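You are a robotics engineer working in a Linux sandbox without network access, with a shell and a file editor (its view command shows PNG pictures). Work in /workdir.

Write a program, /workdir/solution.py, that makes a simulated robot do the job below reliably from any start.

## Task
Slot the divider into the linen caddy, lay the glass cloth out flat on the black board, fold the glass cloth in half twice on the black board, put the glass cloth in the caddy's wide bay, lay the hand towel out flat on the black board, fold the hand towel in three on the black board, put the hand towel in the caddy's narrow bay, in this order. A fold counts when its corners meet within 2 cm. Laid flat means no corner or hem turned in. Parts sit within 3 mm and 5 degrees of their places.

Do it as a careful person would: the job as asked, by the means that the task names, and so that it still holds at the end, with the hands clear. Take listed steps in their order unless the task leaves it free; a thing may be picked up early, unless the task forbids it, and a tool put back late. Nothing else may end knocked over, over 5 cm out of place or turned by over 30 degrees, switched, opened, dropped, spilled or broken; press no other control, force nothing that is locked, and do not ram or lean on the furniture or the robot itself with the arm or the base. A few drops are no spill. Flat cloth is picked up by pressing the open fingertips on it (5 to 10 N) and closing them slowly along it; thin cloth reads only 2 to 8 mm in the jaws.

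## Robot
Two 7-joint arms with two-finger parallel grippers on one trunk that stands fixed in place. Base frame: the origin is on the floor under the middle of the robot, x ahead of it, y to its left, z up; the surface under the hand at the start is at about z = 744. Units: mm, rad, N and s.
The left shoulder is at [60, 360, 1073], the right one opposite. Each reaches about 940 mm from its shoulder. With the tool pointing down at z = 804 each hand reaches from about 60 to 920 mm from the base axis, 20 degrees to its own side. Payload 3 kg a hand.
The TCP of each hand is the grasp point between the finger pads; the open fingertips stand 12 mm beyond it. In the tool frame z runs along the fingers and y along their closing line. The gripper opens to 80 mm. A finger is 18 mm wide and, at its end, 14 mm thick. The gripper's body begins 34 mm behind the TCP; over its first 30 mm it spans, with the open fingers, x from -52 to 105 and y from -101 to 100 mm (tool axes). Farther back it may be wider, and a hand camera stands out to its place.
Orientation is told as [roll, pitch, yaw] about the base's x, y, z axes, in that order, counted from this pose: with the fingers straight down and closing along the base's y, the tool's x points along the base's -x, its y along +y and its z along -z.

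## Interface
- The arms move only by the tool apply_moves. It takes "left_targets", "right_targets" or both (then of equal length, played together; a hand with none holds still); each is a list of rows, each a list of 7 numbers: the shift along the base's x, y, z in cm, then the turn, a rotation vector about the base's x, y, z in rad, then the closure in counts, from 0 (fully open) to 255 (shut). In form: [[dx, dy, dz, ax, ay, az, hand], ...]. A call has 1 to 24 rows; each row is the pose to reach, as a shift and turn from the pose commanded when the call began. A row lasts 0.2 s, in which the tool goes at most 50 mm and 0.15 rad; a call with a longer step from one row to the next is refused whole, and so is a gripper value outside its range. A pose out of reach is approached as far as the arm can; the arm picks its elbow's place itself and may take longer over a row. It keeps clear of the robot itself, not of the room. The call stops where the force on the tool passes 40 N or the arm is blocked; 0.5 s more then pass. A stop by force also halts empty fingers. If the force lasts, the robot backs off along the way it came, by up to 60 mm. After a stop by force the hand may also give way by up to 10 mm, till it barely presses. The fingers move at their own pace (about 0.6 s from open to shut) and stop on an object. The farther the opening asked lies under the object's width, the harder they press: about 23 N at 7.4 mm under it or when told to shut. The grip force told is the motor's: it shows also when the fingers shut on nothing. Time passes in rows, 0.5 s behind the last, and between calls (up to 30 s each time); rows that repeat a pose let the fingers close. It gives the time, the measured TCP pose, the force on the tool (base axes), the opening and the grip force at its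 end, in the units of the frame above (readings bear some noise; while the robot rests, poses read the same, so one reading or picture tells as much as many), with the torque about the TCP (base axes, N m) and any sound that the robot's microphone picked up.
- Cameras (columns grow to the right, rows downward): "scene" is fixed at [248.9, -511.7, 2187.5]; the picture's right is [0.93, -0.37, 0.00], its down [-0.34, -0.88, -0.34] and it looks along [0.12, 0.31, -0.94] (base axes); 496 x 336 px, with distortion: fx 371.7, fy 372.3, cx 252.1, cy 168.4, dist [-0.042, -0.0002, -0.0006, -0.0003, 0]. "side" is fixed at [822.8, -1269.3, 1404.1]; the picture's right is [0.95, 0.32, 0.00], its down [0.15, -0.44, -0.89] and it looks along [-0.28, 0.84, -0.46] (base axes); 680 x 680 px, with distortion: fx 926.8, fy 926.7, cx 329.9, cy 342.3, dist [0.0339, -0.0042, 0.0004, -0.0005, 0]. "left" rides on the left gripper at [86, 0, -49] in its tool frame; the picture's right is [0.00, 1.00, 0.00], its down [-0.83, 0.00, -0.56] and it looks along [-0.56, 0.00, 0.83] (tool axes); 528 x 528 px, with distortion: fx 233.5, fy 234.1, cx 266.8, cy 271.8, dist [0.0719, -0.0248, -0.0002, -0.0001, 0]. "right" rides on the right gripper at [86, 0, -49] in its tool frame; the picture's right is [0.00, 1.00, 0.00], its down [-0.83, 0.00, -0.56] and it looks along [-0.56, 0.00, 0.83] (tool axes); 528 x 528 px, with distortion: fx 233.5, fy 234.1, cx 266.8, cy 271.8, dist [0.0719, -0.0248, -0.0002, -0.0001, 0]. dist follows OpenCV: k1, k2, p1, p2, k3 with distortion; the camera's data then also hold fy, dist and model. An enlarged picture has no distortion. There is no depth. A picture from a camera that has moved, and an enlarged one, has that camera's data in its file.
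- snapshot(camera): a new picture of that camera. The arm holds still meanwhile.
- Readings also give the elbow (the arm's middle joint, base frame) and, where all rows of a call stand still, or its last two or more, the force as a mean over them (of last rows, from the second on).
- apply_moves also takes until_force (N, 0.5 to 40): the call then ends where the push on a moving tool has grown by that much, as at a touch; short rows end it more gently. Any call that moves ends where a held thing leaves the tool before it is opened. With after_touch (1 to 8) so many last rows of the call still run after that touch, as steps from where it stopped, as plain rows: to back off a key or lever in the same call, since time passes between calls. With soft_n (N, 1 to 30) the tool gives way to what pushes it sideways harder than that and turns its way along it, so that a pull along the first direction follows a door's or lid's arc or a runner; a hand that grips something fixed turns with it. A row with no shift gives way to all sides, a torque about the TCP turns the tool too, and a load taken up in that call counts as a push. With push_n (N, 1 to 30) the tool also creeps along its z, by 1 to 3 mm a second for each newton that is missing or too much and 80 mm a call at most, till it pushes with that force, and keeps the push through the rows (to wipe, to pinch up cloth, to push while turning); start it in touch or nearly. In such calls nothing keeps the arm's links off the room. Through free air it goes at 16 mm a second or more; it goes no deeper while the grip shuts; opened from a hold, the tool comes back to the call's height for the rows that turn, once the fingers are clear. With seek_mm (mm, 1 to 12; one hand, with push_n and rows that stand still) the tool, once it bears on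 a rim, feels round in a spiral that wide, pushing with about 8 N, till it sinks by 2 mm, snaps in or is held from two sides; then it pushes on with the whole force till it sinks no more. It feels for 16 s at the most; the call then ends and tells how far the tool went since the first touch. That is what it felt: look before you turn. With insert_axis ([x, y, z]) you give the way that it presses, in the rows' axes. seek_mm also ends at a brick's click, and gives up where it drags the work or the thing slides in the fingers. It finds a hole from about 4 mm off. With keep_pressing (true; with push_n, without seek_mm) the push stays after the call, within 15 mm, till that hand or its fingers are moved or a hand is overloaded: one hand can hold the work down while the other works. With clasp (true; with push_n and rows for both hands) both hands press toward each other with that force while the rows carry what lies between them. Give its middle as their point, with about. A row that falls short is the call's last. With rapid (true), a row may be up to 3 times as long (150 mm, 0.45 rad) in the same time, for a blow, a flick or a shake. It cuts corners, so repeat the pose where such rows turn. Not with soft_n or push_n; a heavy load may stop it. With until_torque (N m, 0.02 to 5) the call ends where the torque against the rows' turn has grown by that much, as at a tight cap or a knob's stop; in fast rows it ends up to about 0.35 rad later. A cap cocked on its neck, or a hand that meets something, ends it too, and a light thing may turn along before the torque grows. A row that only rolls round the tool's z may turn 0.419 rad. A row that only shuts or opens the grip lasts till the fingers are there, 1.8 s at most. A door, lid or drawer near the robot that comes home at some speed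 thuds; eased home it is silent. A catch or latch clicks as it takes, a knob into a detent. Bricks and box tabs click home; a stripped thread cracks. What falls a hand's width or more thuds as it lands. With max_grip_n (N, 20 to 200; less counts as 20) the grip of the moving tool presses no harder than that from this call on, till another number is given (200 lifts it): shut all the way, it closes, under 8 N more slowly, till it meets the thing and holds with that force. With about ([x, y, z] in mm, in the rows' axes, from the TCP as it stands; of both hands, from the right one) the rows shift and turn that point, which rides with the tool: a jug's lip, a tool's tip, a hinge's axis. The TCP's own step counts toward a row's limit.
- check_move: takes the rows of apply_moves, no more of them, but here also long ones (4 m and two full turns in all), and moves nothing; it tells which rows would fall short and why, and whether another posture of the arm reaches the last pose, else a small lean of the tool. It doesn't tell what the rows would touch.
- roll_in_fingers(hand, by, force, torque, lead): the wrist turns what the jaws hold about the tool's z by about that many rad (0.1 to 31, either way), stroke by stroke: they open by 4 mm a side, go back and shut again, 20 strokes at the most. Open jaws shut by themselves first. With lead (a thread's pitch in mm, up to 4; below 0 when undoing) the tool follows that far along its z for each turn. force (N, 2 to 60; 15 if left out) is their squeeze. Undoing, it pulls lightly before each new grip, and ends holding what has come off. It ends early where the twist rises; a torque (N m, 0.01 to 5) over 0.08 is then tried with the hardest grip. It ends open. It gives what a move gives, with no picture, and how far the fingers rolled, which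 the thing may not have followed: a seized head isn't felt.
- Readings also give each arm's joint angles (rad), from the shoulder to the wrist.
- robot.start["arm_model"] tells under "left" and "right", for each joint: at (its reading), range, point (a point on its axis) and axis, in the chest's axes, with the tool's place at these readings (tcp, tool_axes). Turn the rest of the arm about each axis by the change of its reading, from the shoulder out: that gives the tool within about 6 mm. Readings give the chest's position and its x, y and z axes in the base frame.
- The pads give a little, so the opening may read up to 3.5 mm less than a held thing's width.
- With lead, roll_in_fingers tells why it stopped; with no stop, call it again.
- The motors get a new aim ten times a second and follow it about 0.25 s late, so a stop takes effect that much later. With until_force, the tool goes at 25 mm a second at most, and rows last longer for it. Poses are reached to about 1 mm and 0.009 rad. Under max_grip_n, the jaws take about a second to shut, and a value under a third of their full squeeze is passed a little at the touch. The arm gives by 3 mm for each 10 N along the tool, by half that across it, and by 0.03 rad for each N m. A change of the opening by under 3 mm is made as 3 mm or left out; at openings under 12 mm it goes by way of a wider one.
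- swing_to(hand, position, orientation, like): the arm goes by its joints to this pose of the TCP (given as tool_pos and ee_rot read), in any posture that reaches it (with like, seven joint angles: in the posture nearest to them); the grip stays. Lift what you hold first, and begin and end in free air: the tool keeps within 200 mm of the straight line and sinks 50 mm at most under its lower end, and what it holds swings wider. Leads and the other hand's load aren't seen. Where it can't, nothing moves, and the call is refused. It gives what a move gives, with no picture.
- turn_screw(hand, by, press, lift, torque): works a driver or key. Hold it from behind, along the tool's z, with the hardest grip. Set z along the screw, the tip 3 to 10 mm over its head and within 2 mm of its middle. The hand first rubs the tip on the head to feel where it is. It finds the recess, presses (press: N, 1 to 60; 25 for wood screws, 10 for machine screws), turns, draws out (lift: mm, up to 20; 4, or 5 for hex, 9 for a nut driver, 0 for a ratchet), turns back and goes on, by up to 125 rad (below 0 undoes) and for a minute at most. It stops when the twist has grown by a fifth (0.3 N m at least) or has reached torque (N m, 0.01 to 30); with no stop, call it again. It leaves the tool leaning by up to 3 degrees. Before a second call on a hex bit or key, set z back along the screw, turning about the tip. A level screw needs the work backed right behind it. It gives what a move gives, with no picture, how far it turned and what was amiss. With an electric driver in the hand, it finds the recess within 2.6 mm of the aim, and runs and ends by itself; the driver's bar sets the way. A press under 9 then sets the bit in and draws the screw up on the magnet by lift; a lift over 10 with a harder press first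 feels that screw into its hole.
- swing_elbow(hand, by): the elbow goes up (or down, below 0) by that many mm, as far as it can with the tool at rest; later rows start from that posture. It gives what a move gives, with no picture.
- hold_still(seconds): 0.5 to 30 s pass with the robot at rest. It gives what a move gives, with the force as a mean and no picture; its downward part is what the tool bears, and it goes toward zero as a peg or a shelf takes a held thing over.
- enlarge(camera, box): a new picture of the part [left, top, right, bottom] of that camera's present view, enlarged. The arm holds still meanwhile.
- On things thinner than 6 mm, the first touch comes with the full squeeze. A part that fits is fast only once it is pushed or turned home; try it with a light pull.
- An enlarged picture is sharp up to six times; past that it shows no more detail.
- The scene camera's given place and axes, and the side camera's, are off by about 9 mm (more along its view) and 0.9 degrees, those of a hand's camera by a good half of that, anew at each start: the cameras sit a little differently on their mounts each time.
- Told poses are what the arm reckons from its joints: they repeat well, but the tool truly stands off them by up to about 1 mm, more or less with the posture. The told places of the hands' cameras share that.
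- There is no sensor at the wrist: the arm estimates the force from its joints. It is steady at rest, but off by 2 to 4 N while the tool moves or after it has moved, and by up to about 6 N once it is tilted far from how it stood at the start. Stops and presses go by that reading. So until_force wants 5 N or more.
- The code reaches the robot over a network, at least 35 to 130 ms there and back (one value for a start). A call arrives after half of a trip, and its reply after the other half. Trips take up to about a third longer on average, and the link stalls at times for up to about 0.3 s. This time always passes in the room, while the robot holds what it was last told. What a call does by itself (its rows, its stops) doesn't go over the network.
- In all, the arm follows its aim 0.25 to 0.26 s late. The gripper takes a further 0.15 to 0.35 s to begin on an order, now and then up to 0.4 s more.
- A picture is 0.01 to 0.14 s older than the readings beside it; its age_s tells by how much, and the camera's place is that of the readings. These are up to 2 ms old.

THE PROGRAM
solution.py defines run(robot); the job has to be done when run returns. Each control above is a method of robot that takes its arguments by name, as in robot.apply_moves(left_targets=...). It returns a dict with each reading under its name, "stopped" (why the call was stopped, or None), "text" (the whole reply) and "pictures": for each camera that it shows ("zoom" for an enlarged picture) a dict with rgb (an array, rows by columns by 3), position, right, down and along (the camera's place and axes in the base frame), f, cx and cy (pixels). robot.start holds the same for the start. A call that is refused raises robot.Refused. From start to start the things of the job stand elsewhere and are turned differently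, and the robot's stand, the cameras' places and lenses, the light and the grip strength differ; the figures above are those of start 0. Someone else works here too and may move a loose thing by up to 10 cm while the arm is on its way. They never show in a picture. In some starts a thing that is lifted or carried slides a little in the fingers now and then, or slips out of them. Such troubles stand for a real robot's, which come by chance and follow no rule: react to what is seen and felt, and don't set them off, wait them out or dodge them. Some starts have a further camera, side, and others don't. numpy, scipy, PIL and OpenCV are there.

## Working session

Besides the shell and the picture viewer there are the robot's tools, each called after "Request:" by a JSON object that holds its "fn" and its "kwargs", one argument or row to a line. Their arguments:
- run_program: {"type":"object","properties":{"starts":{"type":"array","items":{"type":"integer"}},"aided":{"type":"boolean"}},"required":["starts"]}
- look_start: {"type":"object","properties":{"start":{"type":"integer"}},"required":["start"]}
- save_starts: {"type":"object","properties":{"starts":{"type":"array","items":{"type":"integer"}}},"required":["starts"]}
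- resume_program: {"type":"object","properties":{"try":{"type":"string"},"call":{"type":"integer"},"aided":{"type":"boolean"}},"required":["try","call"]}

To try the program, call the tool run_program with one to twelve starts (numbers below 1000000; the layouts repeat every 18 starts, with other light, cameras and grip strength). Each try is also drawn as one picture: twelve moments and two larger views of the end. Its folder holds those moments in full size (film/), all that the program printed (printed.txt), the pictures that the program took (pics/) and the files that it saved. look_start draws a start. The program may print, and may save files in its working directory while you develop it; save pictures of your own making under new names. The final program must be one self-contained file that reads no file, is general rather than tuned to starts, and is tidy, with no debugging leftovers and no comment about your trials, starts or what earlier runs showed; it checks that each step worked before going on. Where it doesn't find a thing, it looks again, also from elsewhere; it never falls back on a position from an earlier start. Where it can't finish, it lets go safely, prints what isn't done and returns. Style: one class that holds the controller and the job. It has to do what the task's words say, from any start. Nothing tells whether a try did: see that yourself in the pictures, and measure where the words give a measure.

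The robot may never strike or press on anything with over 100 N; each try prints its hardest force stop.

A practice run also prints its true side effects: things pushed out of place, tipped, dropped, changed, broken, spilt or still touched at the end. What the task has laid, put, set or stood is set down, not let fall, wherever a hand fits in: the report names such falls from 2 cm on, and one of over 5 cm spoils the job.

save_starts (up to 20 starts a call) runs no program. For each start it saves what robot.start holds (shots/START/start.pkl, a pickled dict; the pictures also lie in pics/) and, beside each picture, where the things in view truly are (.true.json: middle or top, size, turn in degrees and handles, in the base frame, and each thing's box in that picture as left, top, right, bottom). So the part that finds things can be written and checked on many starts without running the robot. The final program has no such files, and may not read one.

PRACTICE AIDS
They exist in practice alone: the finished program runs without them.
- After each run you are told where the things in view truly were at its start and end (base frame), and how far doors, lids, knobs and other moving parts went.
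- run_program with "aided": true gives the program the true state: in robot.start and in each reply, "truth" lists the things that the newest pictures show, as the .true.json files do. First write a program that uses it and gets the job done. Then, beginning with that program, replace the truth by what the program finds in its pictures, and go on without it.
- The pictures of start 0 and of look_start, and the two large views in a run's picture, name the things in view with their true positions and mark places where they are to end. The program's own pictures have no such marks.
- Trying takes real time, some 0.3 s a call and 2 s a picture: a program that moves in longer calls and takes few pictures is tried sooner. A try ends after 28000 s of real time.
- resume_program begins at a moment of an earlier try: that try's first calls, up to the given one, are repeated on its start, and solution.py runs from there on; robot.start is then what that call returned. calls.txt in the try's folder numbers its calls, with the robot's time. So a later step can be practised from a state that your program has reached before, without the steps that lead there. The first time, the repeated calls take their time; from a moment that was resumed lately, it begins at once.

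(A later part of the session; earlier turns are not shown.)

```bash
cd /workdir && cat src/d_look.py src/d_z_divider.py; cat src/dev.py | head -80; cat sub.py
```

```text
    # ------------------------------------------------------------------ looking

    def picture(self, camera):
        """A new view, its colours scaled so that the board is neutral and the table's green reads 100."""
        view = View(self.robot.snapshot(camera=camera)["pictures"][camera], self.mount.get(camera), self.tint.get(camera, 1.0))
        if self.tint:
            rgb = view.rgb
            top = is_green(cv2.blur(rgb, (5, 5))) & prism_mask(view, self.table, TABLE_Z, TABLE_Z)
            if top.sum() > 200:
                view.gain = view.gain * 100 / np.percentile(rgb[top][:, 1], 60)
        return view

    def enlarged(self, camera, view, points, z, margin):
        """A closer view of the part of a view that holds these points."""
        pixels = np.vstack([view.pixels(points + margin * heading(a), z) for a in np.arange(8) * np.pi / 4])
        box = np.concatenate([np.clip(pixels.min(axis=0), 0, view.size), np.clip(pixels.max(axis=0), 0, view.size)])
        reply = self.robot.enlarge(camera=camera, box=[int(v) for v in box])
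        return View(reply["pictures"]["zoom"], self.mount.get(camera), view.gain)

    def view_pose(self, hand, target, height, twists=(0.0, 0.5, -0.5)):
        """A pose from which a hand's camera looks down on a place, and how far it has to stand off."""
        bearing = self.bearing(hand, target)
        for back in (0, -40, 40, -80, 80, -120, 120, -160, 160, 200, 240, 280, 320, 360, 400, 450, 500, 600):
            for tilt in (0.35, 0.2, 0.05):
                for yaw in bearing - SIDE[hand] * np.array(twists):
                    eye = target - heading(yaw) * height * np.tan(0.37 - tilt) - heading(bearing) * back
                    aside = back * np.cos(yaw - bearing) / height
                    pose = self.camera_pose(hand, at_height(eye, BOARD_Z + height), yaw, tilt - 0.8 * np.arctan(aside))
                    if self.reaches(hand, pose):
                        return pose, float(np.linalg.norm(eye - target))
        raise Trouble("no view of a place from the %s hand" % hand)

    def look(self, hand, target, height, twists=(0.0, 0.5, -0.5)):
        self.travel({hand: self.view_pose(hand, target, height, twists)[0]})
        return self.picture(hand)

    def overview(self):
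        self.travel({})
        return self.picture("scene")

    def find_workplace(self):
        """Find table, board and caddy, and true up the hand cameras on the board's edges."""
        scene = self.overview()
        self.table, rough, self.caddy = survey(scene)
        for hand, place in (("right", (550, -350)), ("right", (550, -650)), ("left", (550, 100))):
            if rough is None or self.caddy is None:
                table, board, caddy = survey(self.look(hand, np.array(place), 560))
                self.table, rough, self.caddy = self.table or table, rough or board, self.caddy or caddy
        if rough is None or self.caddy is None:
            raise Trouble("the board or the caddy isn't seen")
        shots = [(hand, self.robot.start["pictures"][hand]) for hand in HANDS]
        for hand, offset, height, twist in (("left", (0, 0), 430, 0.0), ("left", (-170, 170), 230, 1.2),
                                            ("left", (60, 190), 260, -1.0), ("right", (0, 0), 430, 0.0),
                                            ("right", (-170, 130), 220, 1.4), ("right", (170, -170), 220, 2.4),
                                            ("right", (170, -170), 220, -1.2)):
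            shots.append((hand, self.look(hand, rough.world(offset), height, (twist,)).picture))
        self.tint = {hand: tint_of([View(p, self.mount[hand]) for h, p in shots if h == hand], rough) for hand in HANDS}
        self.tint["scene"] = tint_of([scene], rough)
        self.board, self.mount, misfit = calibrate(shots, rough, self.mount, self.tint)
        self.log("calibrated", self.board, misfit, self.tint)
        if misfit > 1:
            raise Trouble("the board's edges aren't seen clearly")
        shift = self.board.corners()[2] - rough.corners()[2]
        self.table = self.table._replace(middle=self.table.middle + shift, yaw=self.board.yaw)
        self.caddy = self.squared(self.caddy._replace(middle=self.caddy.middle + shift))

    @staticmethod
    def squared(caddy):
        """A rough footprint of the caddy with its true size, the first side along the slot."""
        return caddy.facing(caddy.yaw + np.pi / 2 * np.argmin(caddy.size))._replace(size=CADDY_SIZE)

    def level(self, xy, margin=0.0):
        """The height of what lies under the highest of some points."""
        return BOARD_Z if np.min(self.board.outside(xy)) < margin else TABLE_Z

    def hand_for(self, xy):
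        return min(HANDS, key=lambda hand: np.linalg.norm(xy - self.shoulder[hand][:2]))

    def above(self, hand, frame, z, yaw=None):
        """The pose over a thing's middle with the jaws across its first side, as near to a yaw as can be."""
        yaw = self.bearing(hand, frame.middle) - 0.5 * SIDE[hand] if yaw is None else yaw
        at = at_height(frame.middle, z)
        return Pose(at, min(self.yaws(hand, at, frame.yaw), key=lambda y: abs(y - yaw)), 80.0, self.lean_for(hand, at))

    def look_along(self, hand, frame):
        """A view from over a thing's first axis that shows both its ends."""
        pose = self.above(hand, frame, RIM_Z + 270)
        at = pose.at - at_height(50 * heading(pose.yaw), 0.0)
        self.travel({hand: pose._replace(at=at, lean=self.lean_for(hand, at))})
        return self.picture(hand)

    def find_caddy(self):
        """Measure the caddy from straight above; returns the view."""
        for attempt in range(5):
            view = self.look_along(self.hand_for(self.caddy.middle), self.caddy)
            caddy, support = fit_box(view, self.caddy, (110.0, 40.0, 10.0, 4.0), CADDY_LOOKS)
            self.log("caddy", caddy, support.tolist())
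            moved = np.linalg.norm(caddy.middle - self.caddy.middle)
            if support.max(axis=1).min() >= 10:
                self.caddy = caddy
                if moved < 25 and (support.min() >= 6 or attempt > 1):
                    return view
            else:
                self.caddy = self.squared(survey(self.overview())[2] or self.caddy)
        raise Trouble("the caddy isn't seen clearly")

    def find_cloth(self, cloth, near=None, height=470.0, layers=1):
        """The cloth's outline, seen from above by a hand; it is sought near a place first, then everywhere."""
        places = [near, None] + [self.table.world((x, y)) for y in (450, 0, -450) for x in (-120, 120)]
        for place in places[near is None:]:
            if place is None:
                rough = Outline.find(self.overview(), cloth, self.table, self.caddy)
                if rough is None:
                    continue
                place = rough.middle
            for rise in (0.0, 50.0, 90.0):
                hand = min(HANDS, key=lambda h: self.view_pose(h, place, height + rise)[1]
                           + 0.05 * np.linalg.norm(place - self.shoulder[h][:2]))
                view = self.look(hand, place, height + rise)
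                outline = Outline.find(view, cloth, self.table, self.caddy, layers)
                other = Outline.find(view, HAND_TOWEL, self.table, self.caddy) if cloth is GLASS_CLOTH else None
                if other and (other.whole or self.heap is None):
                    self.heap = Frame.around(other.points)
                if outline is None:
                    break
                place = Frame.around(outline.points).middle
                if outline.whole:
                    close = self.enlarged(hand, view, outline.points, BOARD_Z, 25.0)
                    return Outline.find(close, cloth, self.table, self.caddy, layers) or outline
        raise Trouble("the %s isn't seen" % cloth.name)

    # ------------------------------------------------------------------ the divider

    def find_divider(self, hand, view):
        """The divider's outline from straight above, and that view; it is sought in a view first, then all over."""
        for place in [None] + [self.table.world((x, y)) for y in (-400, 0, 400) for x in (120, -120)]:
            if place is not None:
                view = self.look(self.hand_for(place), place, 450.0)
            divider = divider_seen(view, self.table, self.caddy, RIM_Z - 20)
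            for _ in range(4):
                if divider is None or self.needed_lean(hand, at_height(divider.middle, RIM_Z)) is None:
                    break
                aim, view = divider.middle, self.look_along(hand, divider)
                divider = divider_seen(view, self.table, self.caddy, RIM_Z)
                self.log("divider", divider)
                if divider and divider.size[0] > 220 and np.all(np.abs(divider.local(aim)) < (35, 20)):
                    return divider, view
        raise Trouble("the divider isn't seen within reach")

    def still_stands(self, hand, divider, looks):
        """Come down close over the divider; False if it has been moved meanwhile."""
        self.go([{hand: self.above(hand, divider, RIM_Z + 42, self.pose(hand).yaw)}], 70.0)
        seen, support = fit_box(self.picture(hand), divider, (10.0, 4.0), looks)
        self.log("close look", divider.local(seen.middle), support.tolist())
        return support[1].max() >= 4 and abs(divider.local(seen.middle)[1]) < 3

    def holds_divider(self, hand, width=DIVIDER_SIZE[1]):
        return self.opening[hand] == 0 and -4.5 < self.width(hand) - width < 3

    def in_caddy(self, divider):
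        return self.caddy.outside(divider.world([(x, 0) for x in np.linspace(-130, 130, 9)])).min() < 0

    def lift_clear(self, hand):
        self.move([{hand: Pose(at_height(self.tcp(hand), RIM_Z + DIVIDER_HEIGHT + 10))}], 30.0)

    def take_divider(self, hand, divider, heights):
        """Close the jaws across the divider at ever lower heights till they hold it, and lift it."""
        room = abs(self.caddy.outside(divider.middle)) - divider.size[1] / 2 - FINGER - 8
        for z in heights:
            grasp = self.above(hand, divider, z, self.pose(hand).yaw)._replace(opening=divider.size[1] + np.clip(2 * room, 8, 28))
            if self.move([{hand: grasp}], 15.0, until_force=15.0):
                break
            self.grip([hand], [divider.size[1] + 8, 0.0])
            self.log("gripped", self.width(hand), self.state[hand + "_finger_force"], self.force(hand))
            if self.holds_divider(hand, divider.size[1]):
                break
            self.grip([hand], [grasp.opening])
        self.lift_clear(hand)
        return self.holds_divider(hand, divider.size[1])

    def pick_up_fallen(self, hand, divider):
        """Take up a divider that is on its side or askew in the caddy; returns the hand that has it then."""
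        flat = divider.size[1] > 2.5 * DIVIDER_SIZE[1]
        width, height = (DIVIDER_HEIGHT, DIVIDER_SIZE[1]) if flat else (DIVIDER_SIZE[1], DIVIDER_HEIGHT)
        passes = flat and not self.in_caddy(divider)
        yaw = self.above(hand, divider, RIM_Z).yaw
        spot = Frame(divider.middle - passes * 0.4 * HANDS_APART * heading(yaw), yaw, np.array([DIVIDER_SIZE[0], width]))
        away = self.caddy.axes[np.argmax(np.abs(self.caddy.local(divider.middle)) - CADDY_SIZE / 2)]
        away = away * np.sign(away @ (divider.middle - self.caddy.middle))
        crowding = 12 - self.caddy.outside(spot.world(UNDERSIDE[:, :2] * (-1, 1))).min()
        if passes and crowding > 0:
            start = divider._replace(yaw=divider.yaw + np.pi / 2)
            self.slide(start, start._replace(middle=start.middle + (crowding + 8) * away), height)
            return hand
        floors = np.linspace(RIM_Z, CADDY_FLOOR_Z + 4 * flat, 3) if self.in_caddy(divider) else [self.level(spot.middle)]
        self.go([{hand: self.above(hand, spot, RIM_Z + 90, yaw)}], 70.0)
        taken = self.take_divider(hand, spot, [floor + max(height - DIVIDER_BITE, FINGERTIP + 1) for floor in floors])
        return self.pass_divider(hand) if taken and passes else hand

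    def pass_divider(self, giver):
        """Pass a divider that is held flat to the other hand, at right angles; returns the hand that has it."""
        def pose(hand, back, opening=None, tilt=np.pi / 4):
            yaw = -SIDE[hand] * np.pi / 2
            lean = lean_toward(heading(0.0) * (tilt if hand == giver else -tilt))
            at = self.shoulder[hand] * (1, 0, 1) + (400, SIDE[hand] * HANDS_APART / 2, -120)
            return Pose(at - back * tool_axes(yaw, lean)[:, 2], yaw, opening, lean)

        taker, edge = OTHER[giver], DIVIDER_HEIGHT / 2 - DIVIDER_BITE
        self.move([{giver: Pose(at_height(self.tcp(giver), TRAVEL_Z))}, {giver: pose(giver, 0, tilt=0.0)}, {giver: pose(giver, 0)}])
        if self.holds_divider(giver, DIVIDER_HEIGHT):
            self.move([{taker: pose(taker, 130, 80.0)}, {taker: pose(taker, edge)}], 30.0)
            self.grip([taker], [20.0, 0.0])
        if not self.holds_divider(taker):
            self.move([{taker: pose(taker, 130, 80.0)}, {taker: self.rest_pose(taker)}])
            return giver
        self.grip([giver], [80.0])
        self.move([{giver: pose(giver, 130)}, {giver: self.rest_pose(giver)}])
        return taker

    def put_divider_down(self, hand):
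        """Set a held divider down on the board, which also levels it."""
        spot = Frame(self.board.world((-90, 45 * SIDE[hand])), self.board.yaw + np.pi / 2, DIVIDER_SIZE)
        over = self.above(hand, spot, RIM_Z + DIVIDER_HEIGHT + 45)._replace(opening=0.0)
        self.move([{hand: Pose(at_height(self.tcp(hand), over.at[2]))}, {hand: over}], 30.0)
        if self.holds(hand):
            drop = DIVIDER_HEIGHT - DIVIDER_BITE - 12 if self.holds_divider(hand) else FINGERTIP
            self.move([{hand: Pose(at_height(self.tcp(hand), BOARD_Z + drop))}], 5.0, until_force=8.0)
        self.grip([hand], [self.width(hand) + 8, min(self.width(hand) + 38, 80.0)])

    def caddy_unmoved(self, hand):
        """Whether the caddy's edges, in both directions, are still seen where they were."""
        view = self.picture(hand)
        view.last_row = PALM_ROW
        fitting = np.zeros(2)
        for pixels, z, axis, sign in box_edges(view, self.caddy, 14.0, CADDY_LOOKS):
            fitting[axis] += len(pixels)
        self.log("hover look", fitting)
        return fitting.min() >= 2

    def lower_divider(self, hand):
        """Dip one end into its slot, slide it against the wall, level the divider and lower it; True once down."""
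        slot = Frame(self.caddy.world((0, self.slot)), self.caddy.yaw, DIVIDER_SIZE)
        yaw = self.above(hand, slot, RIM_Z + 60).yaw
        ahead = heading(yaw)
        wall = slot.middle - (CADDY_SIZE[0] / 2 - CADDY_WALL) * ahead
        heel = np.array([DIVIDER_SIZE[0] / 2, 0.0, DIVIDER_HEIGHT - DIVIDER_BITE - 12])

        def stages(*steps):
            return [{hand: Pose(at_height(wall + play * ahead, z) - tool_axes(yaw, lean_toward(tilt * ahead)) @ heel,
                                yaw, None, lean_toward(tilt * ahead))} for play, z, tilt in steps]

        if (self.move(stages((5, RIM_Z + 32, 0.0), (5, RIM_Z + 20, 0.07))) or not self.caddy_unmoved(hand)
                or self.move(stages((5, RIM_Z, 0.07)), 4.0, until_force=8.0)
                or self.move(stages((-5, RIM_Z, 0.07), (-5, RIM_Z, 0.06), (-4.2, RIM_Z, 0.05), (-4, RIM_Z, 0.035),
                                    (-4, RIM_Z, 0.02), (-4, RIM_Z, 0.0)), 2.5, until_force=12.0)):
            return False
        self.move(stages((-4, RIM_Z - 15, 0.0), (1.5, CADDY_FLOOR_Z + 16, 0.0)), 5.0, until_force=15.0)
        self.grip([hand], [0.0] * 5, push_n=8.0)
        self.log("lowered", self.tcp(hand), self.force(hand))
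        return self.tcp(hand)[2] < CADDY_FLOOR_Z + DIVIDER_HEIGHT

    def is_seated(self, hand, divider):
        """Whether the divider is seen in line with its slot, and its top is felt as low as it can go."""
        ends = self.caddy.local(divider.world([(x * DIVIDER_SIZE[0] / 2, 0) for x in (-1, 1)]))
        if divider.size[1] > 2 * DIVIDER_SIZE[1] or np.abs(ends[:, 1] - self.slot).max() > 7:
            return False
        top = CADDY_FLOOR_Z + DIVIDER_HEIGHT + FINGERTIP
        over = self.above(hand, divider, top + 60)._replace(opening=0.0)
        self.go([{hand: over}], 70.0)
        self.move([{hand: Pose(at_height(over.at, top + 3))}], 5.0, until_force=7.0)
        self.grip([hand], [0.0] * 6, push_n=9.0)
        seated = abs(self.tcp(hand)[2] - top) < 3
        self.log("pressed", self.tcp(hand)[2] - top, self.force(hand), ends[:, 1])
        self.move([{hand: over}])
        return seated

    def fit_divider(self):
        for attempt in range(14):
            view = self.find_caddy()
            self.slot = self.slot or SLOT_OFFSET * slot_side(view, self.caddy)
            hand = self.hand_for(self.caddy.middle)
            divider, view = self.find_divider(hand, view)
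            if self.is_seated(hand, divider):
                return
            if self.in_caddy(divider) or divider.size[1] > 2.5 * DIVIDER_SIZE[1]:
                hand = self.pick_up_fallen(hand, divider)
            else:
                top = DIVIDER_HEIGHT + self.level(divider.middle)
                looks = DIVIDER_LOOKS._replace(top=top)
                divider, support = fit_box(view, divider._replace(size=DIVIDER_SIZE), (25.0, 20.0, 6.0), looks)
                self.log("stands", divider, support.tolist())
                if (support[0].max() >= 2 and support[1].max() >= 8 and self.still_stands(hand, divider, looks)
                        and self.take_divider(hand, divider, [top - DIVIDER_BITE]) and self.lower_divider(hand)):
                    self.grip([hand], [40.0])
            if self.holds(hand):
                self.put_divider_down(hand)
        raise Trouble("the divider would not go into its slot")

import time, pickle, traceback, json
SX=[565.0,598.6,427.3,406.1,672.8,473.4,507.5,462.2,483.9,519.6,600.4,652.7,624.2,567.9,403.9,617.8,408.6,547.0]
np.set_printoptions(precision=1,suppress=True,linewidth=200)
CAP=[1e9]
class Spy:
    def __init__(s,robot):
        s.r=robot;s.start=robot.start;s.Refused=robot.Refused;s.truth={};s.n=0;s.t0=time.time();s.t=robot.start.get('time_s',0);s.f=open('log.txt','w');s.g=open('texts.txt','w');s.last=robot.start;s.note(robot.start)
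    def note(s,o):
        for x in o.get('truth') or []: s.truth[x['name']]=x
        if 'time_s' in o: s.t=o['time_s'];s.last=o
    def log(s,*a): print('[%d %.0f|%.0f]'%(s.n,s.t,time.time()-s.t0),*a,file=s.f,flush=True)
    def __getattr__(s,name):
        def call(**kw):
            if time.time()-s.t0>CAP[0]: raise TimeoutError
            o=getattr(s.r,name)(**kw);s.n+=1;s.note(o)
            print('#',s.n,name,{k:(v if 'targets' not in k else (len(v),np.round(v[-1],2).tolist())) for k,v in kw.items()},'\n',o['text'],file=s.g,flush=True)
            for n in('glass cloth','hand towel'):
                if n in s.truth: print('T',n,s.truth[n]['own_corners'],file=s.g,flush=True)
            if o.get('stopped'): s.log('STOPPED',o['stopped'])
            for c,p in (o.get('pictures') or {}).items():
                q=dict(p);q['rgb']=cv2.imencode('.png',p['rgb'][:,:,::-1])[1]
                pickle.dump(dict(pic=q,cam=kw.get('camera'),truth=s.truth,state={k:v for k,v in s.last.items() if k not in('pictures','truth','text','arm_model')},extra=s.extra()),open('p%04d.pkl'%s.n,'wb'))
            return o
        return call
class Dev(LinenJob):
    def __init__(s,robot):
        spy=Spy(robot);spy.extra=lambda:{k:(tuple(v) if isinstance(v,tuple) else v) for k,v in vars(s).items() if k in('mount','board','caddy','table','slot','tint','heap')}
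        if 'arm_model' not in robot.start:
            spy.start=dict(robot.hold_still(seconds=.5));spy.note(spy.start);spy.start['arm_model']={h:{'point':[[60,360*SIDE[h],0]]} for h in HANDS}
        super().__init__(spy);s.log=spy.log;s.T=spy.truth
        s.k=int(np.argmin(np.abs(np.array(SX)-spy.start['left_tool_pos'][0])))
    fine=False;pulls=(6.,6.);flipcost=.8;more=1.;tries=7;rounds=3;leeway=40;cur='glass cloth';sidepics=()
    def dbg(s,tag,**kw):
        if tag in('tilted','opened','stroked'):
            if not s.fine:return
            s.robot.enlarge(camera='right',box=[264-130,375-130,264+130,375+130])
        t=s.T.get(s.cur)
        s.log('DBG',tag,{k:(round(v,2) if isinstance(v,float) else v) for k,v in kw.items() if k not in('outline','tips','nips','cloth','corners')},*( (np.array(t['own_corners']).astype(int).tolist(),t['lies_open']) if t else ()))
        pickle.dump(dict(tag=tag,n=s.robot.n,truth=t,**kw),open('d%04d_%s.pkl'%(s.robot.n,tag.replace(' ','_')),'wb'))
        if tag in s.sidepics:
            hs=[h for h in HANDS if s.opening[h]==0] or HANDS;c=np.mean([s.tcp(h) for h in hs],0)
            s.zoom(c-[0,0,(c[2]-BOARD_Z)/4],max(130,.6*(c[2]-BOARD_Z),np.linalg.norm(s.tcp(hs[0])-c)+50))
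    def put_away(s,c): s.cur=c.name;return super().put_away(c)
    def restore(s):
        s.robot.snapshot(camera='scene');b=[v for k,v in s.T.items() if 'board' in k][0];b=np.array((b.get('top') or b.get('middle') or b.get('centre'))[:2])
        for k,v in min(CTXS,key=lambda c:np.linalg.norm(b-c['board'][0])).items():
            if isinstance(v,tuple): v=Frame(np.array(v[0]),v[1],np.array(v[2]))
            elif isinstance(v,dict): v={a:np.array(b) for a,b in v.items()}
            setattr(s,k,v)
        s.tint=s.tint or {c:np.ones(3) for c in('left','right','scene')};s.slot=s.slot or 23.
        for h in HANDS:
            s.opening[h]=0. if s.width(h)<16 else s.width(h)
    def zoom(s,at,r=110,cam='side'):
        try:
            if not hasattr(s,'sv'): s.sv=View(s.robot.snapshot(camera=cam)['pictures'][cam])
            s.enlarged(cam,s.sv,np.array([at[:2],at[:2]]),np.array([at[2]-r*.6,at[2]+r*.3]),r)
        except Exception: pass
    def jaws(s,hs=HANDS,r=95):
        for h in hs: s.robot.enlarge(camera=h,box=[264-r,375-r,264+r,375+r])
    def own(s,n): return np.array(s.T[n]['own_corners'])
def run(robot):
    j=Exp(robot)
    try: j.main()
    except Exception: j.log('EXC',traceback.format_exc())
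    j.log('END')
def _see(s,tag,pic=True):
    if not pic: s.robot.snapshot(camera='scene')
    else:
        hs=s.watch;c=np.mean([s.tcp(h) for h in hs],0);s.zoom(at_height(c,min(c[2],790)),70 if len(hs)==1 else np.linalg.norm(s.tcp(hs[0])-c)+30)
    s.dbg('see',what=tag,at=[fingertips(s.pose(h)).round() for h in HANDS])
Dev.see=_see;Dev.watch=HANDS
def sub(f,a,b,n=1):
    s=open(f).read();assert a in s,(f,a);open(f,'w').write(s.replace(a,b) if n==0 else s.replace(a,b,n))
def rep(f,name,new):
    """replace a def (method or function) by name"""
    import re
    s=open(f).read();m=re.search(r'^( *)def %s\(.*?(?=^\1(?:def |@|# ---|class )|^(?:def|class|#) |\Z)'%name,s,re.S|re.M);assert m,(f,name)
    tail=re.search(r'\n*\Z',m.group(0)).group(0)
    open(f,'w').write(s[:m.start()]+(new.strip('\n')+tail if new.strip() else '')+s[m.end():])
```

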